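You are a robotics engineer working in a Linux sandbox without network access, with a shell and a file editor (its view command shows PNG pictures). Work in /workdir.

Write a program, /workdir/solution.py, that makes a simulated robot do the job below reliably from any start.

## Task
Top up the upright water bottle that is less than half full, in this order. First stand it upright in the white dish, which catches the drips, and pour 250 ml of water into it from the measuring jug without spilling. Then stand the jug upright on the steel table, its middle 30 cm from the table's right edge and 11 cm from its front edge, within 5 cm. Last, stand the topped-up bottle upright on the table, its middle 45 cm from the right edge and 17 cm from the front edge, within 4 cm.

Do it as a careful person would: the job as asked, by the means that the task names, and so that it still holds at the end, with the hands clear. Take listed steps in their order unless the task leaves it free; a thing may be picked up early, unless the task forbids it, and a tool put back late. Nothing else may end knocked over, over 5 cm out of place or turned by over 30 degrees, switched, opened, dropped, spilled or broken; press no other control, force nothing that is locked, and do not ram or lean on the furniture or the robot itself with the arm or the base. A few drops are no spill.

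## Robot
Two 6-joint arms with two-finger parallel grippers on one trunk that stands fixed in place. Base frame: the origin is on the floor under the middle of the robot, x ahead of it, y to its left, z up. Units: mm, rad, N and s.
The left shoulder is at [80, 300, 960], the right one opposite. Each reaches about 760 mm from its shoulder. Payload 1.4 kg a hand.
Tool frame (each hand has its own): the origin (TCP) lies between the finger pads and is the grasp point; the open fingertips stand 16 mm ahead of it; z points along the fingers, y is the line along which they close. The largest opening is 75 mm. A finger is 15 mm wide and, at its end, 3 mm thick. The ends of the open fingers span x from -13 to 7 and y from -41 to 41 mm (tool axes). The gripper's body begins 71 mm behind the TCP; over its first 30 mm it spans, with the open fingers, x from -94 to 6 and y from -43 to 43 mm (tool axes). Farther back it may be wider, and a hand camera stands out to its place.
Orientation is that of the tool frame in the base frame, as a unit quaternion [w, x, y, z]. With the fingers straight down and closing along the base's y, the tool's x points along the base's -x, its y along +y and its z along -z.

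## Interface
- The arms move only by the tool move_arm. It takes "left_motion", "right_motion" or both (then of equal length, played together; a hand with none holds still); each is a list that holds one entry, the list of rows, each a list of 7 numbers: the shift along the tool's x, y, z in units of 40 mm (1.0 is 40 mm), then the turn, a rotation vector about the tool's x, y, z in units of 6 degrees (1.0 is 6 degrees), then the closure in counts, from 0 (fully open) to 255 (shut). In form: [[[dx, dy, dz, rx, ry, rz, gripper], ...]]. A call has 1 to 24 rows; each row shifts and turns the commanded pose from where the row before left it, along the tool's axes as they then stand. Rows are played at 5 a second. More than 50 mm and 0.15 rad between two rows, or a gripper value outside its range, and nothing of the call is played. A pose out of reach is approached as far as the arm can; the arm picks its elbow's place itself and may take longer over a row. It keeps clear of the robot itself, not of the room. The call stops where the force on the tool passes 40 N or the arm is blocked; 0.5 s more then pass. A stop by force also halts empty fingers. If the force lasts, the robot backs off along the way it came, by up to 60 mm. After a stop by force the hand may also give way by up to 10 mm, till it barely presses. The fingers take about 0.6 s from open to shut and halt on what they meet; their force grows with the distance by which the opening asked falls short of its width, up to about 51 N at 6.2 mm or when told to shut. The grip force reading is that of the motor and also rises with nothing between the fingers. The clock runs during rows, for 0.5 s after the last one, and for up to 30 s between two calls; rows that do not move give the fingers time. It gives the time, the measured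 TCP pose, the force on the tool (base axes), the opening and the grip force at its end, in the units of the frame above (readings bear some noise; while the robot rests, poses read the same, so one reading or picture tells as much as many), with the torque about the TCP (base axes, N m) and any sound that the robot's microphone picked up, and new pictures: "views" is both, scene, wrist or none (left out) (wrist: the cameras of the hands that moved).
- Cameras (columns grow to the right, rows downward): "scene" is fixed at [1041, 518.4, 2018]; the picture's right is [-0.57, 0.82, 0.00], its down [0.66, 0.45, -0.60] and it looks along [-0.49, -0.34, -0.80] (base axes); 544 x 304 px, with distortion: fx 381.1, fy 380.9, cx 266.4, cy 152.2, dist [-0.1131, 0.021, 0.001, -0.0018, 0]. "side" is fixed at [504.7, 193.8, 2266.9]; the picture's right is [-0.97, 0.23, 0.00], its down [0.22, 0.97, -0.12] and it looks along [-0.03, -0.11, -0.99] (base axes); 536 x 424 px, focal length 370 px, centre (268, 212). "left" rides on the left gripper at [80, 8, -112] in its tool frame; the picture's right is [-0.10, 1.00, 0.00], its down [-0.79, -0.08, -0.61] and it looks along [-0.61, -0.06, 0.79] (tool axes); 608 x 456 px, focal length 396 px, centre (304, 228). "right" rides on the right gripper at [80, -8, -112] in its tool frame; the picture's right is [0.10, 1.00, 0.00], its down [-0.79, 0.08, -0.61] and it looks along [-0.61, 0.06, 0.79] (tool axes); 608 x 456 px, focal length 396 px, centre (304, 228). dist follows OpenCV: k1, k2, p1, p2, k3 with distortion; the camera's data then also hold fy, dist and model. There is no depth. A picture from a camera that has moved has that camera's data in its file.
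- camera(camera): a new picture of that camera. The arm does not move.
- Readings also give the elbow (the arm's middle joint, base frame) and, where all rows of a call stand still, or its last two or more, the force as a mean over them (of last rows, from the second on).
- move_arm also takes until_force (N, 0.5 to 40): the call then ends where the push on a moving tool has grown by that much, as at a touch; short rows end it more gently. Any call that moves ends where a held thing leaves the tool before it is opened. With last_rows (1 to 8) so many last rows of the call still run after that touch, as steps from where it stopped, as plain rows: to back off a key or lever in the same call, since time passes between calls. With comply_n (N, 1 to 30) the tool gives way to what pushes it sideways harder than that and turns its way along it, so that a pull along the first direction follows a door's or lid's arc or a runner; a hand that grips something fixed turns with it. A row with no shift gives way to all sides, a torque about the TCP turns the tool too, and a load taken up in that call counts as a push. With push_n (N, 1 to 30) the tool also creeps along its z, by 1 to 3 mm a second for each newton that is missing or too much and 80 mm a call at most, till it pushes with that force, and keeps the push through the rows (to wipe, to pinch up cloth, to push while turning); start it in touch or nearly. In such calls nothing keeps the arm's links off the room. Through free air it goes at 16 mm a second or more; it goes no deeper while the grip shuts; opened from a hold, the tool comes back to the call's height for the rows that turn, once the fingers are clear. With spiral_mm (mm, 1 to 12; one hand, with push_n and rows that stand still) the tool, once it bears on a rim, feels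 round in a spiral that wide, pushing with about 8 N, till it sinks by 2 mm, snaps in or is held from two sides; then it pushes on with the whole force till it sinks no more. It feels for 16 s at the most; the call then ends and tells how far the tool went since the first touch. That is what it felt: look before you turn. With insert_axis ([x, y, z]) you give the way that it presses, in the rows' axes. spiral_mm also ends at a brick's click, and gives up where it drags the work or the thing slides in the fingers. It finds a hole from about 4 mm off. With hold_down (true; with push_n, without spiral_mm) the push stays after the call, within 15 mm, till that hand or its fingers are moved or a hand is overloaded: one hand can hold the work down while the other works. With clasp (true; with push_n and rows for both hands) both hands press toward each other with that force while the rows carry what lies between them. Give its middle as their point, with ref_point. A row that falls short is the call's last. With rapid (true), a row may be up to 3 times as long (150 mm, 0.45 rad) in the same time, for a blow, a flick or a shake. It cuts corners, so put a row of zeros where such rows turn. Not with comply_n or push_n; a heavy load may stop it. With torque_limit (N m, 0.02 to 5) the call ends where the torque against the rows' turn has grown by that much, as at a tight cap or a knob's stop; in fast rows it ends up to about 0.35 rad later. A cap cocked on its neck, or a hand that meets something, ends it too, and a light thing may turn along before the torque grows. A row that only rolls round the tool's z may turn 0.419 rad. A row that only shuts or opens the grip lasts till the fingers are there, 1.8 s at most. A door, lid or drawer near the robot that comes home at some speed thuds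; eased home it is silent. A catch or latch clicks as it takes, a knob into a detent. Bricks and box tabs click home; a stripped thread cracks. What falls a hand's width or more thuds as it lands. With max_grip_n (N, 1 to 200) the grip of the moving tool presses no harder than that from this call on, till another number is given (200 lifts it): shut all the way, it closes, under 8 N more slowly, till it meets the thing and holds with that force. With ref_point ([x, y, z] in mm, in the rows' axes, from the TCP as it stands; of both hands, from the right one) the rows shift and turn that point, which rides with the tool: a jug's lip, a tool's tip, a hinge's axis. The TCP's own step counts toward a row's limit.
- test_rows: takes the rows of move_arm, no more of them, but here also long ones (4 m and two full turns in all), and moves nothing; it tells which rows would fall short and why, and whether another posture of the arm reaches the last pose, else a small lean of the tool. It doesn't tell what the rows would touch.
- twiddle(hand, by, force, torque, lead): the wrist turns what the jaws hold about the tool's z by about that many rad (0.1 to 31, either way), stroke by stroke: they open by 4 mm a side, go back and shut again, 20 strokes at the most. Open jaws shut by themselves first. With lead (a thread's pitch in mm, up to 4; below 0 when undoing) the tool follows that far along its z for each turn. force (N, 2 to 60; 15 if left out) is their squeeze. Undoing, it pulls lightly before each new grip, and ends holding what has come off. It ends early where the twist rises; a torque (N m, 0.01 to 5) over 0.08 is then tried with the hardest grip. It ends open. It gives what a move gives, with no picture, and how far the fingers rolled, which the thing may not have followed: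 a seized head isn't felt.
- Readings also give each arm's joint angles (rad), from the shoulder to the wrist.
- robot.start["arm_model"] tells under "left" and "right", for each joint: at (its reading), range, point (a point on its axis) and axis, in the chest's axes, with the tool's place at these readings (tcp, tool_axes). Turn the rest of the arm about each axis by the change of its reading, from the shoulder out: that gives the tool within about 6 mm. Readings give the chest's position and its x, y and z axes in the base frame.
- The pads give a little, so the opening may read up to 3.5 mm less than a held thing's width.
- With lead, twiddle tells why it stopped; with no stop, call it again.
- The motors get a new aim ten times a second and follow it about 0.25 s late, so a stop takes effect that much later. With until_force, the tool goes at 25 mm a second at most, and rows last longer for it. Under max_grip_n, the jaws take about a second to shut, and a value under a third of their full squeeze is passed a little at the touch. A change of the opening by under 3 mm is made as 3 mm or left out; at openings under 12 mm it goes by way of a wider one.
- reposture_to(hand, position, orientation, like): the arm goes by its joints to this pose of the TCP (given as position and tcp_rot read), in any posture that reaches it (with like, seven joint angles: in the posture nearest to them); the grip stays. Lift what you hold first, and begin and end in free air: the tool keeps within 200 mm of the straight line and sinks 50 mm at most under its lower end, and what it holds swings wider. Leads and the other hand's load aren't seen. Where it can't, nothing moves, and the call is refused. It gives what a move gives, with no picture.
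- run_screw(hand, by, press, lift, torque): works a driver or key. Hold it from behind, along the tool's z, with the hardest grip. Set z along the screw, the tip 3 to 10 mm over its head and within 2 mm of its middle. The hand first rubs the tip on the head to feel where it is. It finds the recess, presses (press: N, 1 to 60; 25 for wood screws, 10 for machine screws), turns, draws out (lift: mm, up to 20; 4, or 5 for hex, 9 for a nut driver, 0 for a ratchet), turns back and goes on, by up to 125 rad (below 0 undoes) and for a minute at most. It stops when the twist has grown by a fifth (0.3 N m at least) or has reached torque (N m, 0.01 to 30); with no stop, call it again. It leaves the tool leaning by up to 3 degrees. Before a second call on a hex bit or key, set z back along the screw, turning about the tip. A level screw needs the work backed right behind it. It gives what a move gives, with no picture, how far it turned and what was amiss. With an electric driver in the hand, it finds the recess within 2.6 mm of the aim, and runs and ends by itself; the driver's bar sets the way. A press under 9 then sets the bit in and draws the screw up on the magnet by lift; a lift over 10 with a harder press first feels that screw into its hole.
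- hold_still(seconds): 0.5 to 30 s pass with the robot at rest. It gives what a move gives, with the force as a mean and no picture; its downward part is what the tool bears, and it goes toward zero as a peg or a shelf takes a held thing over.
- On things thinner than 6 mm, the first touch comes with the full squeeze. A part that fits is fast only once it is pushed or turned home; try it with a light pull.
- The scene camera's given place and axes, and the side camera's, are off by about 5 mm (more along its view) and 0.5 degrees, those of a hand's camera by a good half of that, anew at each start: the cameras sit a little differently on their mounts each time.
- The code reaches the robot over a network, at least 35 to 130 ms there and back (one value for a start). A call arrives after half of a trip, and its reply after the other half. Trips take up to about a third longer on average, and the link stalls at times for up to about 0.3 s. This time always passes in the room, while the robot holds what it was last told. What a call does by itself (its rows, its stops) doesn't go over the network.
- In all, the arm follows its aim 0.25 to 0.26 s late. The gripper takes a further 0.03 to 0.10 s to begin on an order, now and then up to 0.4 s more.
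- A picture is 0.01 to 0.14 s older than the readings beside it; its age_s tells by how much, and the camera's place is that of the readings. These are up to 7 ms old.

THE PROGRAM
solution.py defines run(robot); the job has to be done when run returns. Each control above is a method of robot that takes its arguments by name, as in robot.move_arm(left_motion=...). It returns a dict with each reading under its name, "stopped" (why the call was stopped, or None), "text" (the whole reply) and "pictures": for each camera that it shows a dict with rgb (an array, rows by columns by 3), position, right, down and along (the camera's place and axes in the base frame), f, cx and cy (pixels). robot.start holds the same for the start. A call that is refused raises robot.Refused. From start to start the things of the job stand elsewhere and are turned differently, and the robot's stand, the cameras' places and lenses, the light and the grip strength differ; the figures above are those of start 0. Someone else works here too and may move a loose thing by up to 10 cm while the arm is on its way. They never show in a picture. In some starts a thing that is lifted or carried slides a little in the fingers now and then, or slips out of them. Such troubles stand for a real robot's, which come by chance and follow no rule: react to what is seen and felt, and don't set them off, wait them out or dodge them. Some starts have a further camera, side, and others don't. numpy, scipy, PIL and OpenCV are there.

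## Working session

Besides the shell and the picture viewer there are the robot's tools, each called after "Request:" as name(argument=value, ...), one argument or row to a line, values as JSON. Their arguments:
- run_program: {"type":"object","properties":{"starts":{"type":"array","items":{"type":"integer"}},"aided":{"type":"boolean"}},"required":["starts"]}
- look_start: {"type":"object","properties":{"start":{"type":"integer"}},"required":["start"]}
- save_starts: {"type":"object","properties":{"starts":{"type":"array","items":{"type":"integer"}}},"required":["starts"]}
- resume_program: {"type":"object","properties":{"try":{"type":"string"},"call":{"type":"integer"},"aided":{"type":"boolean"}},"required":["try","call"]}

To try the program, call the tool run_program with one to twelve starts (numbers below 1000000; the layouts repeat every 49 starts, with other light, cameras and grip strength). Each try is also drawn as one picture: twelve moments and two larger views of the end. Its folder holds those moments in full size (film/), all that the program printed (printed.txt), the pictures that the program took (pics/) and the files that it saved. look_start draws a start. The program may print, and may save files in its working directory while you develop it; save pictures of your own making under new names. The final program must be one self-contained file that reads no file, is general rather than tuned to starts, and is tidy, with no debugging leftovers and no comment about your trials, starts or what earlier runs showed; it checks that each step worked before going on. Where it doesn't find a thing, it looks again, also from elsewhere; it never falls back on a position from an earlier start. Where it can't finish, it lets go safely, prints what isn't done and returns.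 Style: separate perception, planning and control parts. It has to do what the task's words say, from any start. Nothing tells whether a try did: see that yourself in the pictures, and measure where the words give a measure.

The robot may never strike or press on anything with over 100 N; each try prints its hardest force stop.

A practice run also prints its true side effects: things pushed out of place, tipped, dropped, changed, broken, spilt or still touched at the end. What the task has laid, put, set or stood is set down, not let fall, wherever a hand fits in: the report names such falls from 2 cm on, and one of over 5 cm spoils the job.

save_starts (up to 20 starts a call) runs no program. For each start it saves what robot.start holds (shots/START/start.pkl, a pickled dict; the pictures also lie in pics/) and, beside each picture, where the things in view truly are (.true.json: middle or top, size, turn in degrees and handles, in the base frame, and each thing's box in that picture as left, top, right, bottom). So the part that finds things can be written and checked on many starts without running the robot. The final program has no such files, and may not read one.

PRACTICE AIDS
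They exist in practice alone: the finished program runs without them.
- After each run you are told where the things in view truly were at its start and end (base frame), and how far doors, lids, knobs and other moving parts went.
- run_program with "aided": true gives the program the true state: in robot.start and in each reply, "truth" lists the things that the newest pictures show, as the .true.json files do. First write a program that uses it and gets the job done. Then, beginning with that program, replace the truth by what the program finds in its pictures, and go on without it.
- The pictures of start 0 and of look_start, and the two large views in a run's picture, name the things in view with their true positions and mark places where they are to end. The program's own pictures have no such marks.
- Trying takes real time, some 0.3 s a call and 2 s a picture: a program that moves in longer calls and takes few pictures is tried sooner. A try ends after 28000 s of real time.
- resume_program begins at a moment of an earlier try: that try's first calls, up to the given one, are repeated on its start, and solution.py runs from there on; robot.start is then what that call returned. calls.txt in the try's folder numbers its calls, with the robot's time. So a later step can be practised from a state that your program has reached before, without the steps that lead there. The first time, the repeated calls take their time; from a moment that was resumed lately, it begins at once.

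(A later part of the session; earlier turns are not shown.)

```bash
cd /workdir; ls runs | tail -20; for s in 323 217 349 344 348; do echo "=== $s"; grep -n -B8 -A4 RAISED runs/027_start$s/log.txt | cut -c1-220 | head -70; done
```

```text
025_start250
025_start251
025_start255
025_start274
026_start230
026_start255
026_start301
026_start309
026_start312
026_start316
026_start323
026_start325
027_start214
027_start217
027_start323
027_start344
027_start345
027_start348
027_start349
027_start371
=== 323
332-165  167.6  1626s   pic l look<check<stand_jug<g dish[528.  56. 890.] err[-17.  -4.   0.] bottle[530.  54. 894.] err[-16.  -4.   0.] jug*[ 602. -115. 1109.] err[-11.  -9. -10.] dyaw-0 tilt44/43 lv169
333-166  167.6  1648s   r rep move<lead<carry<hover miss[ 14. 143. 185.] dq[ 23.6   8.4 -49.   38.3  19.9 -37.1] w8.7 g57.4 F[10.  6.  0.] W4.8 lead52 
334-167  169.6  1664s   r rep move<lead<carry<hover miss[ 12. 128. 175.] dq[ 21.6   5.8 -43.4  35.   18.6 -33.3] w8.7 g57.8 F[9. 4. 2.] W4.8 lead52 
335-168  170.5  1674s   r rep move<lead<carry<hover miss[ 12. 113. 155.] dq[ 19.3   3.6 -36.8  30.9  16.5 -29.5] w8.7 g58.4 F[9. 3. 2.] W4.8 lead52 
336-169  171.4  1684s   r rep move<lead<carry<hover miss[ 11.  99. 137.] dq[ 17.1   2.  -31.5  27.6  14.8 -26. ] w8.7 g58.0 F[10.  4.  1.] W4.8 lead52 
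337-170  172.3  1692s   r rep move<lead<carry<hover miss[ 10.  84. 119.] dq[ 14.9   0.6 -26.4  24.2  13.3 -22. ] w8.7 g57.7 F[ 3.  2. -5.] W4.8 lead52 
338-171  173.2  1702s   r rep move<lead<carry<hover miss[  9.  70. 101.] dq[ 12.6  -0.3 -22.1  21.5  11.3 -18.8] w8.7 g57.9 F[10.  2. -0.] W4.8 lead52 
339-172  174.1  1711s   r rep move<lead<carry<hover miss[ 8. 58. 84.] dq[ 10.5  -1.  -17.7  17.9   9.6 -14.9] w2.7 g0.1 F[ 4.  2. -2.] W4.8 lead52 
340:172  175.0  1711s RAISED Setback('the load has slid in the right hand') _done<_reposture<follow<move<lead<carry<hover<stand_jug<g
341-172  175.0  1711s FREE_HANDS
342-173  175.0  1750s   r 5 free<attempt<<genexpr><free_hands miss[-2.  2. 52.] dq[ 0.1 -2.3 -0.4 -6.8 -0.2  1.1] w0.0 g42.8 F[0. 0. 0.] W0.0 lead0 stopped in row 1 (right hand): the held thing left the tool; the command
343-174  176.2  1765s   r rep free<attempt<<genexpr><free_hands miss[0. 0. 0.] dq[0. 0. 0. 0. 0. 0.] w0.0 g42.6 F[ 0. -0.  2.] W0.0 lead0 
344-175  177.0  1777s   r 1 free<attempt<<genexpr><free_hands miss[0. 0. 0.] dq[0. 0. 0. 0. 0. 0.] w0.0 g42.2 F[1. 1. 2.] W0.0 lead0 
=== 217
268-142  151.2  1327s    POUR tilt 54.2/54.3 dry 0 water 546 poured 134 flow 13.7 lip [-3.3  0.5  8.6]
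269-142  151.2  1327s   pic l _track<_look<look<_stream dish[540. -44. 890.] err[-13.  -4.  -0.] bottle[538. -42. 894.] err[-14.  -3.   0.] jug*[ 582. -198. 1108.] err[-14.  -9. -11.] dyaw0 tilt54/55 lv119
270-143  151.2  1352s   r rep move<lead<_aim<_stream miss[-0. -1. -1.] dq[-0.  -0.2  0.4 -0.2  0.   0.1] w8.5 g57.9 F[ -5.  -3. -12.] W6.0 lead72 
271-144  152.2  1359s      fit bottle 0.34 sh0.82 su1.3
272-144  152.2  1359s      fit jug 0.31 sh0.83 su0.9
273-144  152.2  1359s    POUR tilt 55.0/54.9 dry 0 water 546 poured 151 flow 14.4 lip [-3.6  0.4  8.4]
274-144  152.2  1359s   pic l _track<_look<look<_stream dish[540. -44. 890.] err[-13.  -4.  -0.] bottle[538. -42. 894.] err[-14.  -3.   0.] jug*[ 582. -198. 1109.] err[-13. -10. -11.] dyaw0 tilt55/55 lv126
275-145  152.2  1431s   r rep move<lead<_aim<_stream miss[-2. -2. 22.] dq[-0.1 -0.3 -1.6 -1.7 -0.1  0.2] w0.0 g44.6 F[-1. -0.  1.] W5.8 lead70 stopped (right hand): the held thing left the tool; the commanded pose is now
276:145  153.7  1431s RAISED Setback('the right arm stopped: stopped (right hand): the held thing left the tool; the commanded pose is now the measured one') _done<_reposture<follow<move<lead<_aim<_stream<g
277:145  153.7  1431s RAISED Setback('the right arm stopped: stopped (right hand): the held thing left the tool; the commanded pose is now the measured one') _done<_reposture<follow<move<lead<_aim<_stream<g<run<pour<g
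278-145  153.7  1431s FREE_HANDS
279-146  153.7  1495s   r rep free<attempt<<genexpr><free_hands miss[-0.  0. -0.] dq[ 0.   0.   0.   0.1 -0.1  0. ] w0.0 g44.4 F[-1.  0. -2.] W5.8 lead0 
280-147  154.5  1514s   r 1 free<attempt<<genexpr><free_hands miss[-0.  0. -0.] dq[ 0.   0.   0.   0.1 -0.1  0. ] w0.0 g44.4 F[-2. -0. -1.] W0.0 lead0 
281-148  155.4  1541s   r 2 let_go<free<attempt<<genexpr> miss[ 0. -1. -0.] dq[-0.1  0.   0.   0.1 -0.1  0. ] w42.0 g0.1 F[-1. -1. -2.] W0.0 lead0 
--
518-271  260.3  3017s    POUR tilt 54.2/54.5 dry 0 water 386 poured 158 flow 4.5 lip [2.3 1.7 9.8]
519-271  260.3  3017s   pic l _track<_look<look<_stream dish[539. -44. 890.] err[-14.  -4.  -0.] bottle[537. -43. 894.] err[-14.  -4.  -0.] jug*[ 580. -193. 1109.] err[-10. -12. -14.] dyaw1 tilt54/55 lv129
520-272  260.3  3027s   r rep move<lead<_aim<_stream miss[-3.  1.  3.] dq[ 0.2 -0.4 -0.   0.3 -0.1 -0.1] w8.5 g57.5 F[ -4.  -2. -12.] W5.8 lead69 
521-273  261.3  3041s      fit bottle 0.28 sh0.81 su0.5
522-273  261.3  3042s      fit jug 0.26 sh0.84 su2.2
523-273  261.3  3042s    POUR tilt 55.0/55.1 dry 0 water 390 poured 169 flow 7.9 lip [ 2.4  1.4 12.2]
524-273  261.3  3042s   pic l _track<_look<look<_stream dish[539. -44. 890.] err[-14.  -4.  -0.] bottle[537. -43. 894.] err[-14.  -4.  -0.] jug*[ 579. -193. 1114.] err[-19.  -7.  -3.] dyaw-17 tilt55/53 lv135
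525-274  261.3  3076s   r rep move<lead<_aim<_stream miss[-9. -2. 44.] dq[ 0.3 -1.  -2.  -4.9  0.5  0.6] w0.0 g43.7 F[ 1. -0.  0.] W5.6 lead66 stopped (right hand): the held thing left the tool; the commanded pose is now
526:274  262.3  3076s RAISED Setback('the right arm stopped: stopped (right hand): the held thing left the tool; the commanded pose is now the measured one') _done<_reposture<follow<move<lead<_aim<_stream<g
527:274  262.3  3076s RAISED Setback('the right arm stopped: stopped (right hand): the held thing left the tool; the commanded pose is now the measured one') _done<_reposture<follow<move<lead<_aim<_stream<g<run<pour<g
528-274  262.3  3076s FREE_HANDS
529-275  262.3  3091s   r rep free<attempt<<genexpr><free_hands miss[ 0. -1.  0.] dq[-0.1  0.   0.   0.  -0.1  0. ] w0.0 g43.3 F[6. 2. 4.] W5.6 lead0 
530-276  263.2  3101s   r 1 free<attempt<<genexpr><free_hands miss[0. 0. 0.] dq[ 0.   0.   0.   0.  -0.1  0. ] w0.0 g43.6 F[1. 1. 1.] W0.0 lead0 
531-277  264.0  3115s   r 2 let_go<free<attempt<<genexpr> miss[0. 0. 0.] dq[0. 0. 0. 0. 0. 0.] w42.5 g0.0 F[1. 1. 2.] W0.0 lead0 
=== 349
67- 40   75.0   269s      fit bottle 0.48 sh0.80 su1.0
68- 40   75.0   269s   pic r look<_sight<take<take_bottle dish[590.  -5. 890.] err[-4.  4. -0.] bottle[702. 168. 890.] err[-4.  4.  0.] jug[ 681. -214.  890.] err[-5.  6. -0.] dyaw-0 lv72
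69- 41   75.0   271s      fit bottle 0.36 sh0.38 su0.6
70- 41   75.0   271s   pic l glance<_sight<take<take_bottle dish[589.  -5. 890.] err[-5.  4. -0.] bottle[702. 168. 890.] err[-4.  4.  0.] jug[ 681. -214.  890.] err[-6.  6. -0.] dyaw-0 lv72
71- 42   75.0   274s   l 2 move<take<take_bottle<stand_bottle_in_dish miss[-1.  1.  2.] dq[ 0.  -0.4  0.3 -0.1  0.3  0.1] w75.0 g0.0 F[-6.  1. -3.] W0.0 lead3 
72- 43   76.7   286s   l 5 take<take_bottle<stand_bottle_in_dish<g miss[0. 1. 3.] dq[-0.1 -0.1 -0.5  0.4 -0.2  0. ] w24.6 g23.4 F[-5.  1.  0.] W0.0 lead3 
73- 44   81.1   291s   l 3 lift<take_bottle<stand_bottle_in_dish<g miss[0. 2. 5.] dq[-0.2 -0.1 -0.5  0.2 -0.3  0.1] w24.6 g23.2 F[-4.  0. -4.] W2.4 lead30 
74- 45   82.3   315s   l 5 move<lead<lift<take_bottle miss[-4.  1. 29.] dq[-0.1 -1.8  1.1 -4.6 -0.1  0.3] w0.0 g45.1 F[1. 0. 0.] W2.4 lead30 stopped in row 5 (left hand): the held thing left the tool; the commanded pose 
75: 45   84.8   315s RAISED Setback('the left arm stopped: stopped in row 5 (left hand): the held thing left the tool; the commanded pose is now the measured one') _done<_play<follow<move<lead<lift<take_bottle<stand_bott
76- 45   84.8   315s FREE_HANDS
77- 46   84.8   317s   l rep free<attempt<<genexpr><free_hands miss[0. 0. 0.] dq[0. 0. 0. 0. 0. 0.] w0.0 g45.2 F[0. 0. 1.] W2.4 lead0 
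78- 47   85.6   319s   l 1 free<attempt<<genexpr><free_hands miss[0. 0. 0.] dq[0. 0. 0. 0. 0. 0.] w0.0 g45.1 F[ 0. -1.  1.] W0.0 lead0 
79- 48   86.4   324s   l 2 let_go<free<attempt<<genexpr> miss[ 0. -0. -1.] dq[0.  0.  0.1 0.  0.  0. ] w74.9 g0.0 F[-4.  1. -3.] W0.0 lead0 
--
218-148  229.3  1263s      fit table 0.37 sh0.28 su0.5
219-148  229.3  1263s   pic l look<check<_check_bottle<_approach dish[591.  -6. 890.] err[-3.  3. -0.] bottle[591.  -4. 894.] err[-3.  5.  0.] jug*[ 642. -160. 1088.] err[-3.  3. -8.] dyaw-3 tilt27/28 lv72
220-149  229.3  1281s   r rep move<lead<_aim<_close_in miss[  6.   1. -10.] dq[-0.2  1.7 -1.2  0.8 -0.5  0.1] w9.0 g59.3 F[ 4.  1. -6.] W7.3 lead96 
221-150  231.5  1297s   r rep move<lead<_aim<run miss[ 11. -12.   7.] dq[-1.2  2.9 -5.8  3.6 -0.9 -6. ] w8.8 g59.3 F[ 1. -1. -7.] W7.3 lead96 
222-151  232.3  1305s   r rep move<lead<_aim<run miss[ 9. -4. -2.] dq[-0.6  2.5 -4.1  2.6 -0.8 -3.2] w8.8 g59.0 F[ 5.  1. -6.] W7.3 lead96 
223-152  233.2  1312s   r rep move<lead<_aim<run miss[  5.   2. -10.] dq[-0.   1.7 -1.3  1.2 -0.4 -0.6] w8.8 g58.9 F[ 8.  2. -1.] W7.3 lead96 
224-153  234.0  1317s   r rep move<lead<_aim<run miss[ -2.  20. -25.] dq[ 2.5 -0.5  5.4 -3.6  2.2  0.1] w8.8 g59.1 F[ -6.  -0. -15.] W7.3 lead100 
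225-154  234.8  1322s   r rep move<lead<_aim<run miss[-1.  2.  4.] dq[ 0.1 -0.4  0.3 -0.6 -0.1  0.1] w8.8 g59.1 F[ -3.   0. -10.] W7.3 lead100 
226:154  235.7  1322s RAISED Setback('the load has slid in the right hand') _done<_reposture<follow<move<lead<_aim<_close_in<run<pour<g
227-154  235.7  1322s FREE_HANDS
228-155  235.7  1328s   r rep move<lead<free<attempt miss[-1.  1.  1.] dq[ 0.2 -0.1 -0.1  0.2  0.1  0. ] w8.8 g59.2 F[ 8.  2. -4.] W7.3 lead101 
229-156  236.5  1334s   r rep move<lead<carry<free miss[ 41.  96. 156.] dq[  5.7   5.9 -42.4  34.9 -17.8 -21.4] w8.8 g59.2 F[ 4.  1. -5.] W7.3 lead102 
230-157  237.5  1339s   r rep move<lead<carry<free miss[ 36.  84. 141.] dq[  5.    3.4 -35.   29.2 -15.7 -19. ] w8.8 g59.3 F[10.  2. -2.] W7.3 lead102 
--
261-181  270.9  1586s   pic r glance<_sight<take<take_jug dish[590.  -6. 890.] err[-4.  3.  0.] bottle[591.  -5. 894.] err[-3.  4.  0.] jug[ 628. -211.  890.] err[-8.  7. -0.] dyaw-8 lv72
262-182  270.9  1597s   r 2 move<take<take_jug<g miss[-0.  1.  2.] dq[ 0.2 -0.1 -0.1  0.   0.4  0.3] w41.8 g0.1 F[-5.  1. -0.] W0.0 lead3 
263-183  273.4  1612s   r 5 take<take_jug<g<attempt miss[ 1. -1.  3.] dq[-0.1 -0.1 -0.2 -0.1  0.  -0.8] w8.5 g58.8 F[-5.  0. -0.] W0.0 lead3 
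264-184  275.4  1617s   r rep lift<take_jug<g<attempt miss[ 1. -1.  3.] dq[-0.1 -0.1 -0.2 -0.1  0.  -0.8] w8.5 g58.6 F[-6. -0. -2.] W7.3 lead90 
265-185  276.2  1625s   r rep lift<take_jug<g<attempt miss[ 1. -1.  4.] dq[-0.1 -0.2 -0.2 -0.1  0.  -0.5] w8.5 g59.1 F[-4.  0. -2.] W7.3 lead90 
266-186  277.0  1632s   r rep lift<take_jug<g<attempt miss[ 1. -0.  5.] dq[-0.1 -0.2 -0.2 -0.3  0.   0. ] w8.5 g59.3 F[-3. -1. -3.] W7.3 lead90 
267-187  277.9  1637s   r rep lift<take_jug<g<attempt miss[2. 1. 6.] dq[ 0.1 -0.2 -0.2 -0.5 -0.1  0.7] w8.3 g59.4 F[-5. -0. -6.] W7.3 lead90 
268-188  278.7  1645s   r rep lift<take_jug<g<attempt miss[ 9.  3. 33.] dq[-0.1 -0.9 -1.3 -3.6 -0.5  2.3] w0.0 g44.3 F[-0.  0. -1.] W7.3 lead90 stopped (right hand): the held thing left the tool; the commanded pose is no
269:188  279.7  1645s RAISED Setback('the right arm stopped: stopped (right hand): the held thing left the tool; the commanded pose is now the measured one') _done<_reposture<follow<lift<take_jug<g
270-188  279.7  1645s FREE_HANDS
271-189  279.7  1650s   r rep free<attempt<<genexpr><free_hands miss[-0.  1. -0.] dq[0.1 0.  0.  0.1 0.1 0. ] w0.0 g43.9 F[ 1.  0. -1.] W7.3 lead0 
272-190  280.6  1656s   r 1 free<attempt<<genexpr><free_hands miss[-0. -0. -0.] dq[0.  0.  0.  0.1 0.  0. ] w0.0 g43.8 F[ 1. -0.  1.] W0.0 lead0 
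273-191  281.4  1662s   r 2 let_go<free<attempt<<genexpr> miss[-0. -1.  0.] dq[ 0.   0.   0.   0.   0.2 -0.1] w42.2 g0.0 F[-1. -1. -2.] W0.0 lead0 
=== 344
138- 86  145.0   689s   r 1 move<take<take_jug<g miss[-1. -0. -2.] dq[-0.   0.   0.3 -0.1 -0.   0.1] w42.2 g0.1 F[-7.  1. -0.] W0.0 lead4 
139- 87  147.3   702s   r 5 take<take_jug<g<attempt miss[-0. -0. -1.] dq[-0.   0.   0.1 -0.1 -0.3 -0.4] w9.3 g54.9 F[-6.  1.  0.] W0.0 lead4 
140- 88  149.2   710s   r rep lift<take_jug<g<attempt miss[-0. -1. -0.] dq[-0.2  0.  -0.1  0.3 -0.4 -0.4] w9.3 g54.8 F[-10.   0.  -3.] W7.3 lead91 
141- 89  150.0   717s   r rep lift<take_jug<g<attempt miss[-0. -1.  0.] dq[-0.3  0.  -0.3  0.5 -0.5  0.1] w9.3 g55.0 F[-13.   1.  -5.] W7.3 lead91 
142- 90  150.8   722s   r rep lift<take_jug<g<attempt miss[0. 1. 2.] dq[-0.2 -0.1 -0.3  0.3 -0.8  0.5] w9.0 g54.5 F[ 1. -0. -4.] W7.3 lead91 
143- 91  151.7   730s   r rep lift<take_jug<g<attempt miss[1. 1. 4.] dq[-0.2 -0.1 -0.4  0.2 -0.7  0.6] w9.0 g54.6 F[-12.   1.  -7.] W7.3 lead91 
144- 92  152.6   738s   r rep move<lead<lift<take_jug miss[  1.  -1. -36.] dq[-0.1  2.3  3.1 -3.9 -0.2  0.5] w9.0 g55.2 F[ 1.  1. -7.] W7.3 lead92 
145- 93  153.4   747s   r rep move<lead<lift<take_jug miss[4. 6. 2.] dq[-0.   0.9 -0.8 -1.1 -1.3  2.8] w15.7 g2.0 F[-0.  0. -7.] W7.3 lead92 
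146: 93  154.3   747s RAISED Setback('the load has slid in the right hand') _done<_reposture<follow<move<lead<lift<take_jug<g
147- 93  154.3   747s FREE_HANDS
148- 94  154.3   761s   r rep free<attempt<<genexpr><free_hands miss[ 3.  2. 30.] dq[ 0.1 -1.  -0.8 -3.1 -0.3  0.4] w0.0 g42.7 F[-0.  1.  1.] W7.3 lead92 stopped (right hand): the held thing left the tool; the commanded 
149- 95  155.0   774s   r rep free<attempt<<genexpr><free_hands miss[-0.  0.  1.] dq[ 0.  -0.1  0.   0.   0.   0. ] w0.0 g42.7 F[-0.  0.  1.] W7.3 lead0 
150- 96  155.8   784s   r 1 free<attempt<<genexpr><free_hands miss[-0.  0.  1.] dq[ 0.  -0.1  0.   0.   0.   0. ] w0.0 g42.2 F[ 1. -0.  1.] W0.0 lead0 
=== 348
64- 35   68.3   242s      fit bottle 0.44 sh0.87 su0.8
65- 35   68.3   242s   pic r look<_sight<take<take_bottle dish[560. -18. 890.] err[-13.  -1.  -0.] bottle[585. 131. 890.] err[-10.  -2.  -0.] jug[ 540. -258.  890.] err[-10.  -1.   0.] dyaw-0 lv72
66- 36   68.3   245s      fit bottle 0.38 sh0.40 su1.0
67- 36   68.3   245s   pic l glance<_sight<take<take_bottle dish[560. -18. 890.] err[-13.  -1.  -0.] bottle[585. 131. 890.] err[-10.  -1.   0.] jug[ 540. -258.  890.] err[-11.  -1.   0.] dyaw-0 lv72
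68- 37   68.3   248s   l 2 move<take<take_bottle<stand_bottle_in_dish miss[-0.  2.  1.] dq[-0.2 -0.2  0.2 -0.2 -0.2 -0.1] w74.9 g0.1 F[-4.  2. -2.] W0.0 lead4 
69- 38   70.3   261s   l 5 take<take_bottle<stand_bottle_in_dish<g miss[1. 0. 3.] dq[-0.1 -0.  -0.2 -0.3 -0.2 -0.1] w24.1 g22.2 F[-3.  1. -1.] W0.0 lead4 
70- 39   74.6   267s   l 3 lift<take_bottle<stand_bottle_in_dish<g miss[1. 0. 6.] dq[-0.1 -0.  -0.4 -0.4 -0.1  0.1] w24.1 g21.2 F[ 0. -0. -0.] W2.4 lead32 
71- 40   75.8   291s   l 5 move<lead<lift<take_bottle miss[ 1.  1. 23.] dq[-0.1 -1.9  2.8 -7.1 -0.   0.1] w0.0 g43.9 F[-4.  1. -4.] W2.4 lead32 stopped in row 4 (left hand): the held thing left the tool; the commanded po
72: 40   77.9   291s RAISED Setback('the left arm stopped: stopped in row 4 (left hand): the held thing left the tool; the commanded pose is now the measured one') _done<_play<follow<move<lead<lift<take_bottle<stand_bott
73- 40   77.9   291s FREE_HANDS
74- 41   77.9   294s   l rep free<attempt<<genexpr><free_hands miss[-0. -0.  0.] dq[ 0.   0.   0.   0.  -0.1  0. ] w0.0 g44.1 F[-0. -0. -1.] W2.4 lead0 
75- 42   78.8   296s   l 1 free<attempt<<genexpr><free_hands miss[-0. -0.  0.] dq[ 0.   0.   0.   0.  -0.1  0. ] w0.0 g43.5 F[-1. -0. -1.] W0.0 lead0 
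76- 43   79.6   301s   l 2 let_go<free<attempt<<genexpr> miss[0. 0. 0.] dq[0. 0. 0. 0. 0. 0.] w74.9 g0.0 F[-0. -0. -1.] W0.0 lead0 
--
447-253  297.3  2540s   pic r glance<_sight<take<take_bottle dish[563. -20. 890.] err[-10.  -3.  -0.] bottle[570. -18. 894.] err[-9. -2.  0.] jug[ 522. -222.  890.] err[-9. -5. -0.] dyaw-1 lv164
448-254  297.3  2546s   r 1 move<take<take_bottle<stand_bottle_on_table miss[-0. -0.  2.] dq[-0.  -0.1 -0.3  0.2 -0.1  0. ] w74.9 g0.1 F[-4. -2. -2.] W0.0 lead3 
449-255  298.8  2572s   r 5 take<take_bottle<stand_bottle_on_table<g miss[0. 0. 2.] dq[ 0.1 -0.  -0.3  0.1  0.3  0. ] w24.5 g22.2 F[-3. -2. -0.] W0.0 lead3 
450-256  303.1  2577s   r rep lift<take_bottle<stand_bottle_on_table<g miss[ 0. -0.  3.] dq[ 0.1 -0.  -0.4  0.1  0.5  0. ] w24.5 g22.5 F[-6. -3. -3.] W4.8 lead58 
451-257  303.9  2581s   r rep lift<take_bottle<stand_bottle_on_table<g miss[ 0. -0.  5.] dq[ 0.1 -0.1 -0.5  0.1  0.5  0. ] w24.5 g22.4 F[-5. -4. -4.] W4.8 lead58 
452-258  304.8  2585s   r rep lift<take_bottle<stand_bottle_on_table<g miss[ 0. -0.  6.] dq[ 0.1 -0.1 -0.7  0.2  0.5  0.1] w24.5 g23.1 F[ 1.  0. -2.] W4.8 lead58 
453-259  305.7  2589s   r rep move<lead<lift<take_bottle miss[  5.   3. -63.] dq[ -0.   -1.1  15.1 -12.9   0.   -0. ] w24.5 g22.8 F[ 5.  3. -4.] W4.8 lead58 
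454-260  306.6  2597s   r rep move<lead<lift<take_bottle miss[6. 3. 7.] dq[ -0.   -1.8   6.8 -11.1  -0.1  -0.1] w12.6 g0.0 F[-7. -4. -5.] W4.8 lead58 stopped (right hand): the held thing left the tool; the commanded pose
455:260  307.8  2597s RAISED Setback('the right arm stopped: stopped (right hand): the held thing left the tool; the commanded pose is now the measured one') _done<_reposture<follow<move<lead<lift<take_bottle<stand_bottl
456-260  307.8  2597s FREE_HANDS
457-261  307.8  2605s   r rep free<attempt<<genexpr><free_hands miss[-0. -0. -2.] dq[0.  0.  0.1 0.3 0.  0.2] w0.0 g43.9 F[-1. -1.  0.] W4.8 lead0 
458-262  308.6  2612s   r 1 free<attempt<<genexpr><free_hands miss[ 0. -1. -2.] dq[-0.1  0.   0.1  0.3  0.   0.1] w0.0 g43.8 F[-1. -2. -2.] W0.0 lead0 
459-263  309.5  2621s   r 2 let_go<free<attempt<<genexpr> miss[ 0. -1. -1.] dq[-0.1  0.  -0.1  0.4  0.   0.1] w74.9 g0.0 F[-2. -3. -3.] W0.0 lead0 
--
483-275  331.2  2762s   pic r glance<_sight<take<take_bottle dish[563. -20. 890.] err[-10.  -3.  -0.] bottle[561. -23. 894.] err[-10.  -4.   0.] jug[ 522. -222.  890.] err[-9. -4. -0.] dyaw-1 lv164
484-276  331.2  2769s   r 2 move<take<take_bottle<stand_bottle_on_table miss[-1.  0.  2.] dq[ 0.1 -0.3  0.1  0.1  0.   0.1] w74.9 g0.1 F[-4. -3. -2.] W0.0 lead2 
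485-277  333.0  2787s   r 5 take<take_bottle<stand_bottle_on_table<g miss[-0. -1.  1.] dq[-0.  -0.2  0.1 -0.   0.   0.1] w24.5 g23.3 F[-1. -2. -0.] W0.0 lead2 
486-278  337.2  2791s   r rep lift<take_bottle<stand_bottle_on_table<g miss[-0. -1.  3.] dq[-0.  -0.3 -0.  -0.   0.   0.1] w24.5 g23.2 F[-2. -2. -3.] W4.8 lead58 
487-279  338.1  2794s   r rep lift<take_bottle<stand_bottle_on_table<g miss[-0. -1.  4.] dq[-0.  -0.3 -0.1 -0.1  0.  -0. ] w24.5 g23.2 F[-5. -3. -7.] W4.8 lead58 
488-280  339.0  2798s   r rep lift<take_bottle<stand_bottle_on_table<g miss[-1.  0.  4.] dq[ 0.1 -0.3 -0.1 -0.1  0.2  0.2] w24.5 g22.8 F[-9. -5. -8.] W4.8 lead58 
489-281  339.8  2808s   r rep move<lead<lift<take_bottle miss[  0.   1. -38.] dq[ -0.   -3.   14.6 -13.4  -0.2   0.3] w24.8 g0.2 F[-7. -3. -6.] W4.8 lead58 
490-282  340.7  2819s   r rep move<lead<lift<take_bottle miss[ 6.  3. -7.] dq[ -0.1  -3.   12.9 -17.3  -0.2   0.3] w9.8 g0.0 F[2. 1. 3.] W4.8 lead58 stopped (right hand): the held thing left the tool; the commanded pose 
491:282  341.5  2819s RAISED Setback('the right arm stopped: stopped (right hand): the held thing left the tool; the commanded pose is now the measured one') _done<_reposture<follow<move<lead<lift<take_bottle<stand_bottl
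492-282  341.5  2819s FREE_HANDS
493-283  341.5  2824s   r rep free<attempt<<genexpr><free_hands miss[ 1. -1. -1.] dq[-0.1  0.   0.1  0.   0.   0. ] w0.0 g43.8 F[-5. -3. -4.] W4.8 lead0 
494-284  342.4  2829s   r 1 free<attempt<<genexpr><free_hands miss[-0. -0. -1.] dq[0.  0.  0.1 0.  0.  0. ] w0.0 g44.0 F[-1. -1. -2.] W0.0 lead0 
495-285  343.2  2837s   r 2 let_go<free<attempt<<genexpr> miss[-0. -0. -1.] dq[0.  0.  0.1 0.  0.  0. ] w74.9 g0.0 F[-2. -0. -2.] W0.0 lead0 
```

```bash
cd /workdir; diff -r /tmp/src_b9 src; wc -l src/*
```

```text
diff -r /tmp/src_b9/60_plan.py src/60_plan.py
175c175,176
<     BAR, BAR_TURN = np.array([-94.6, 0.0, 93.0]), rad(-3.9)  # of the handle, and of the fingers that lie flat on it
---
>     BAR = np.array([-95.3, 0.0, 110.0])  # close under the handle's top, by which the jug hangs if the grip fails
>     BAR_TURN = rad(-3.9)  # of the fingers that lie flat on it
184,185c185,186
<         frame = self._pinch(self.BAR, np.pi + self.BAR_TURN, rad(2.2), 1, rad(14)) @ pose((0, 0, 7))
<         self.handle_grip = Grip(frame, frame, frame @ pose((0, 0, -80)), 42, 200, (6, 17))
---
>         frame = self._pinch(self.BAR, np.pi + self.BAR_TURN, rad(2.2), 1, rad(10)) @ pose((0, 0, 7))
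>         self.handle_grip = Grip(frame, frame, shifted(frame @ pose((0, 0, -80)), UP * -10), 42, 200, (6, 17))
    31 src/00_head.py
   206 src/10_geometry.py
   225 src/20_shapes.py
   290 src/30_edges.py
   228 src/50_world.py
   235 src/55_lookout.py
   430 src/60_plan.py
   124 src/70_arm.py
   197 src/80_skills.py
   138 src/85_pour.py
   212 src/90_job.py
  2316 total
```

```bash
cd /workdir; cp /tmp/src_b9/* src/; cat src/00_head.py src/70_arm.py src/80_skills.py
```

```text
"""Tops up the part-filled water bottle with 250 ml from the measuring jug.

Perception fits the contours of the dish, the bottle, the jug and the table to the pictures of
the hand cameras, and one filter estimates their places together with the errors of both arms.
Planning picks views, grips, places and routes from that estimate. Control moves the soft arms,
pours by the water level seen in the bottle, and checks each step before it takes the next.
Units: mm, rad, N, s and ml.
"""
from collections import Counter, namedtuple

import cv2
import numpy as np
from scipy.linalg import block_diag
from scipy.spatial.transform import Rotation

HANDS = ("left", "right")
AMOUNT = 250.0
JUG_GOAL, JUG_LEEWAY = np.array([110.0, 300.0, 0.0]), 50.0  # from the table's front right corner
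BOTTLE_GOAL, BOTTLE_LEEWAY = np.array([170.0, 450.0, 0.0]), 40.0
DISH_LEEWAY = 50.0
RANDOM = np.random.default_rng(0)


class Setback(Exception):
    """A step did not work out; the job looks again and plans anew."""


class Defeat(Setback):
    """A step did not work out, and another try could do harm."""


# ======================================================================================
# Control: the motion of one soft arm
# ======================================================================================

Pace = namedtuple("Pace", "shift turn")  # for each row
BRISK, STEADY, GENTLE = Pace(42, 0.13), Pace(18, 0.07), Pace(9, 0.04)
LADEN, STRIDING = Pace(24, 0.07), Pace(90, 0.3)  # for each reposture


class Arm:
    """Leads a limb through wanted postures. Its command runs ahead of them by the sag under the
    load and by a trim that makes up for friction."""
    LARGEST_LEAD = 38.0  # move_arm takes a command far ahead of the tool for a blocked arm
    SLIDE = 0.09  # a sudden change of the opening by this share tells that the load has slid

    def __init__(self, robot, world, limb):
        self.robot, self.world, self.limb = robot, world, limb
        self.goal = self.command = limb.posture
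        self.trim = np.zeros(6)
        self.closure = 0.0
        self.hold = None  # the opening that bears a lifted thing, as long as that has not slid
        self.adrift = False  # after a stop, the robot's own command is not known

    def follow(self, postures, pace, weight=None):
        """Goes through the postures, while the borne weight changes evenly to the given one."""
        limb, chain = self.limb, self.limb.chain
        weights = np.linspace(limb.weight, limb.weight if weight is None else weight, len(postures) + 1)[1:]
        if weights[-1] < limb.weight:
            trims = self.trim * (weights / limb.weight)[:, None]
        else:
            trims = np.tile(self.trim, (len(postures), 1))
        commands = postures + weights[:, None] * chain.sag(postures, limb.centre) + trims
        commands = np.r_[[self.command], np.clip(commands, chain.low, chain.high - 0.01)]
        leads = norm(origin(chain.forward(commands[1:])[0]) - origin(chain.forward(postures)[0]))
        by_rows = max(leads.max(), self.world.other(limb).lead) < self.LARGEST_LEAD
        if self.adrift:
            self.adrift = False
            self._reposture(self.command)
        self.goal, self.trim, limb.weight, limb.lead = postures[-1], trims[-1], weights[-1], leads[-1]
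        if by_rows:
            self._play(self._spaced(commands, pace, ease=True))
        else:
            for command in self._spaced(commands, LADEN if limb.weight else STRIDING, ease=False)[1:]:
                self._reposture(command)

    def move(self, tools, pace, weight=None):
        """Takes the tool on straight lines through these true poses."""
        corners = np.r_[[self.limb.tool(self.goal)], np.reshape(tools, (-1, 4, 4))]
        count = int(norm(np.diff(origin(corners), axis=0)).max() / 20) + 2
        before, self.limb.weight = self.limb.weight, self.limb.weight if weight is None else weight
        postures, misses = self.limb.solve(line_between(corners[:-1], corners[1:], count).reshape(-1, 4, 4))
        self.limb.weight = before
        if misses.max() > 8 or self.limb.chain.margin(postures).min() < -0.2:
            raise Setback(f"the {self.limb.hand} hand can't get there")
        self.follow(postures, pace, weight)

    def travel(self, postures):
        self.trim = np.zeros(6)
        self.follow(postures, BRISK)

    def miss(self, point=(0, 0, 0)):
        """How far a point of the tool lies off its wanted place."""
        return apply(self.limb.tool(), point) - apply(self.limb.tool(self.goal), point)

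    def take_up(self, share):
        """Adds a share of the joints' lag to the trim."""
        self.trim = np.clip(self.trim + share * (self.goal - self.limb.posture), -0.12, 0.12)

    def settle(self, tolerance, point=(0, 0, 0), rounds=3):
        for _ in range(rounds):
            if norm(self.miss(point)) < tolerance:
                return
            self.take_up(0.7)
            self.follow(self.goal[None], STEADY)

    def open(self, width, wait=True):
        self.closure, self.hold = 255 * (1 - width / 75), None
        if wait:
            self._play(np.array([self.command] * 3))

    def shut(self, force):
        self.closure = 255.0
        self._play(np.array([self.command] * 6), max_grip_n=force)

    def _spaced(self, commands, pace, ease):
        """The way through the commands, cut into steps that keep the pace."""
        def at(places):
            return np.stack([np.interp(places, np.arange(len(commands)), joint) for joint in commands.T], 1)

        places = np.linspace(0, len(commands) - 1, 40 + 4 * len(commands))
        tools = self.limb.chain.forward(at(places))[0]
        steps = step_between(tools[:-1], tools[1:])
        effort = np.r_[0, np.cumsum(np.maximum(norm(steps[:, :3]) / pace.shift, norm(steps[:, 3:]) / pace.turn) + 1e-9)]
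        count = int(np.ceil(effort[-1]))
        sizes = np.r_[0.5, np.ones(count - 1), 0.5] if ease and effort[-1] > 0.5 else np.ones(count)
        return at(np.interp(np.r_[0, np.cumsum(sizes)] * effort[-1] / sizes.sum(), effort, places))

    def _play(self, commands, **options):
        tools = self.limb.chain.forward(commands)[0]
        rows = step_between(tools[:-1], tools[1:]) / np.repeat([40, rad(6)], 3)
        rows = np.c_[rows, np.full(len(rows), self.closure)].tolist()
        for first in range(0, len(rows), 24):
            motion = {self.limb.hand + "_motion": [rows[first:first + 24]]}
            self._done(self.robot.move_arm(**motion, **options), commands[min(first + 24, len(rows))])

    def _reposture(self, command):
        tool = self.limb.chain.forward(command)[0]
        self._done(self.robot.reposture_to(
            hand=self.limb.hand, position=origin(tool).tolist(), like=np.insert(command, 2, 0).tolist(),
            orientation=np.roll(Rotation.from_matrix(tool[:3, :3]).as_quat(), 1).tolist()), command)

    def _done(self, reply, command):
        self.world.read(reply)
        slid = self.hold and abs(self.limb.opening / self.hold - 1) > self.SLIDE
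        self.command, self.hold = command, self.limb.opening if self.hold and not slid else None
        if reply["stopped"]:
            self.goal = self.command = self.limb.posture
            self.trim, self.limb.lead, self.adrift = np.zeros(6), 0.0, True
            raise Setback(f"the {self.limb.hand} arm stopped: {reply['stopped']}")
        if slid:
            self.goal = self.limb.posture
            raise Setback(f"the load has slid in the {self.limb.hand} hand")


# ======================================================================================
# Control: looking, taking, carrying and putting down
# ======================================================================================

class Hands:
    """The two arms at work: one handles a thing while the other one's camera watches."""
    LEAST_SQUEEZE = 8.0

    def __init__(self, robot, world):
        self.world = world
        self.lookout, self.scout, self.handler = Lookout(robot, world), Scout(world), Handler(world)
        self.arms = {limb: Arm(robot, world, limb) for limb in world.limbs.values()}
        self.grips = {}  # of the limbs whose fingers are at a thing
        self.sources = {}  # the poses from which the things in the air were lifted
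        self.blind_spots = []  # from where the thing that is to be taken did not show

    # ----- empty hands

    def rise(self):
        """Brings both hands up from beside the table's front edge."""
        for limb, arm in self.arms.items():
            tool = limb.chain.forward(limb.posture)[0]
            raised = pose(origin(tool) + (-20, 0, 200), rotation((0, -0.6, 0)) @ tool[:3, :3])
            arm.travel(limb.chain.solve(line_between(tool, raised, 6))[0])

    def go(self, limb, posture, opening=75.0):
        if norm(posture - limb.posture) < 0.02:
            return
        route = self.scout.route(Room(self.world, limb), limb.posture, posture, opening)
        if route is None:
            raise Setback(f"there is no free way for the {limb.hand} hand")
        self.arms[limb].open(opening, wait=False)
        self.arms[limb].travel(route)

    def view(self, limb, sights, liking=from_above, shunned=()):
        self.go(limb, self.scout.view(Room(self.world, limb), sights, liking, shunned))

    def watch(self, limb, tools, places, sights=None, liking=from_above, shunned=()):
        """Takes the other hand to a view of the places, (thing, pose) pairs, and out of the way of
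        this limb, whose tool is to pass these poses."""
        watcher = self.world.other(limb)
        room = Room(self.world, watcher, places=places, postures=np.r_[[limb.posture], limb.solve(np.array(tools))[0]])
        sights = sights or [apply(frame, thing.shape.skin) for thing, frame in places]
        self.go(watcher, self.scout.view(room, sights, liking, shunned))

    def seek(self, thing):
        """Makes sure of a thing's pose, looking from up to four places."""
        near = min(self.world.limbs.values(), key=lambda limb: apart(limb.shoulder, thing.spot))
        shunned = [] if thing.first_eye is None else [thing.first_eye]
        for limb in (near, self.world.other(near)) * 2:
            self.view(limb, [apply(thing.pose, thing.shape.skin)], shunned=shunned)
            self.lookout.look(limb, self.world.loose)
            if thing.sure:
                return
            shunned.append(origin(limb.camera()))
        thing.found = False
        raise Setback(f"the {thing.name} is not to be seen")

    # ----- taking and letting go

    def take(self, limb, thing, grip, later=(), near=()):
        """Grips a thing and tells where it stood. It is to pass the later poses; the near things are
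        kept in view as well."""
        arm, planned = self.arms[limb], thing.pose
        self.watch(limb, [planned @ grip.stand_off] + [frame @ grip.seat for frame in (planned, *later)],
                   [(thing, frame) for frame in (planned, *later)] + [(other, other.pose) for other in near],
                   shunned=self.blind_spots)
        self.go(limb, limb.solve(thing.pose @ grip.stand_off)[0], grip.opening)
        if not self._sight(limb, thing, planned):
            thing.sure = False
            self.blind_spots.append(origin(self.world.other(limb).camera()))
            raise Setback(f"the {thing.name} is not where it was")
        self.grips[limb] = grip
        arm.take_up(0.7)
        arm.open(grip.opening, wait=False)
        arm.move(thing.pose @ np.array([grip.stand_off, grip.frame]), STEADY)
        self._sight(limb, thing, planned)
        arm.take_up(0.7)
        arm.move(thing.pose @ grip.frame, GENTLE)
        arm.settle(3)
        arm.shut(grip.force)
        if not self.holds(limb):
            thing.sure = False
            raise Setback(f"the fingers missed the {thing.name}")
        stood, self.blind_spots = thing.spot, []
        self.world.attach(thing, limb, grip.seat)
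        limb.centre = apply(thing.frame, Handler.CENTRES[thing.name])
        return stood

    def _sight(self, limb, thing, planned):
        """Looks by both cameras whether a thing has left the planned pose. Tells whether one of them saw it."""
        watched = self.lookout.look(self.world.other(limb), [thing])
        step = step_between(planned, thing.pose)
        if not thing.sure or norm(step[:3]) > 25 or not thing.shape.ROUND and abs(step[5]) > rad(15):
            raise Setback(f"the {thing.name} has been moved")
        return bool(self.lookout.glance(limb, thing) or watched)

    def holds(self, limb):
        narrowest, widest = self.grips[limb].widths
        return narrowest <= limb.opening <= widest and limb.squeeze > self.LEAST_SQUEEZE

    def let_go(self, limb):
        """Takes the load off the arm, opens the fingers and draws them back."""
        arm, grip, thing = self.arms[limb], self.grips[limb], self.world.held_by(limb)
        if limb.weight:
            arm.follow(arm.goal[None], STEADY, 0.0)
        if thing:
            self.world.stand(thing, thing.spot, yaw_of(thing.pose), 8)
            self.sources.pop(thing, None)
        arm.open(grip.opening)
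        del self.grips[limb]
        arm.move(limb.tool(arm.goal) @ inverse(grip.frame) @ grip.stand_off, STEADY)

    # ----- held things

    def lift(self, thing, weight, over=None):
        """Takes up a thing's weight, of which a guess is given, and raises it; over a spot, if one is given."""
        arm, frame = self.arms[thing.holder], standing(thing.spot, yaw_of(thing.pose))
        self.sources[thing] = frame = shifted(frame, 0 if over is None else (over - thing.spot) * (1, 1, 0))
        arm.hold = thing.holder.opening
        arm.follow(arm.goal[None], STEADY, weight)
        self.lead(thing, shifted(frame, np.outer((10, LIFT[thing.name]), UP)))
        arm.settle(10, origin(thing.frame), rounds=2)
        self.world.loosen(thing, thing.slide(1))
        self.check(thing)

    def check(self, thing, *near):
        """Makes sure of the hold, and looks how the thing sits in the fingers. Tells which things were seen."""
        if not self.holds(thing.holder):
            raise Setback(f"the {thing.name} has slipped out")
        return self.lookout.look(self.world.other(thing.holder), [*near, thing])

    def confirm(self, thing, frame, *near):
        """Like check, but looks from other places till the thing, which is to go to this pose, and the
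        near ones are all seen."""
        limb, shunned, missed = thing.holder, [], {thing, *near}
        for count in range(4):
            if count:
                shunned.append(origin(self.world.other(limb).camera()))
                places = [(thing, frame)] + [(each, each.pose) for each in (thing, *near)]
                self.watch(limb, [frame @ inverse(thing.frame), frame @ self.grips[limb].stand_off], places,
                           shunned=shunned)
            missed -= {each for each in self.check(thing, *near) if each.sure}
            if not missed:
                return
        for each in near:
            each.sure = False
        raise Setback(f"the {missed.pop().name} is not to be seen")

    def lead(self, thing, frames, pace=STEADY, weight=None):
        """Takes a held thing on straight lines through these poses."""
        self.arms[thing.holder].move(frames @ inverse(thing.frame), pace, weight)

    def carry(self, thing, frame):
        limb = thing.holder
        self.lead(thing, self.handler.carry_route(thing, limb.tool(self.arms[limb].goal) @ thing.frame, frame))
        self.arms[limb].settle(5, origin(thing.frame), rounds=2)

    def hover(self, thing, place, *near):
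        """Brings a held thing upright above the pose that place() gives by the newest pictures."""
        for _ in range(4):
            self.carry(thing, shifted(place(), UP * LIFT[thing.name]))
            self.confirm(thing, place(), *near)
            if apart(thing.spot, origin(place())) < 8 and tilt_of(thing.pose) < rad(3.5):
                return
        raise Setback(f"the {thing.name} can't be brought over its place")

    def put(self, thing, frame):
        """Sets a held thing down from above and lets go of it, unless it comes to rest too high."""
        limb, arm, weight = thing.holder, self.arms[thing.holder], thing.holder.weight
        if norm(thing.spot - origin(frame)) > 18:
            self.lead(thing, shifted(frame, UP * 10))
        self.lead(thing, frame, GENTLE)
        arm.follow(arm.goal[None], STEADY, 0.0)
        if thing.spot[2] - origin(frame)[2] > 20 and arm.hold:
            self.lead(thing, shifted(frame, UP * LIFT[thing.name]), weight=weight)
            raise Setback(f"something is under the {thing.name}")
        self.let_go(limb)

    def free(self, limb):
        """Puts what the limb has lifted back where it was, and clears the hand."""
        arm, thing = self.arms[limb], self.world.held_by(limb)
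        lifted = thing in self.sources and limb.weight
        if lifted and not self.holds(limb) and limb.opening > self.grips[limb].widths[0]:
            arm.follow(arm.goal[None], STEADY)  # the fingers are still shutting, and may catch it
        if lifted and self.holds(limb):
            frame = self.sources[thing]
            if apart(thing.spot, origin(frame)) > 10:
                raised = shifted(frame, UP * LIFT[thing.name])
                self.lead(thing, shifted(thing.pose, UP * max(origin(raised)[2] - thing.spot[2], 0)))
                self.carry(thing, raised)
            self.put(thing, frame)
        elif limb in self.grips:
            arm.follow(limb.posture[None], STEADY, 0.0)
            self.let_go(limb)
```

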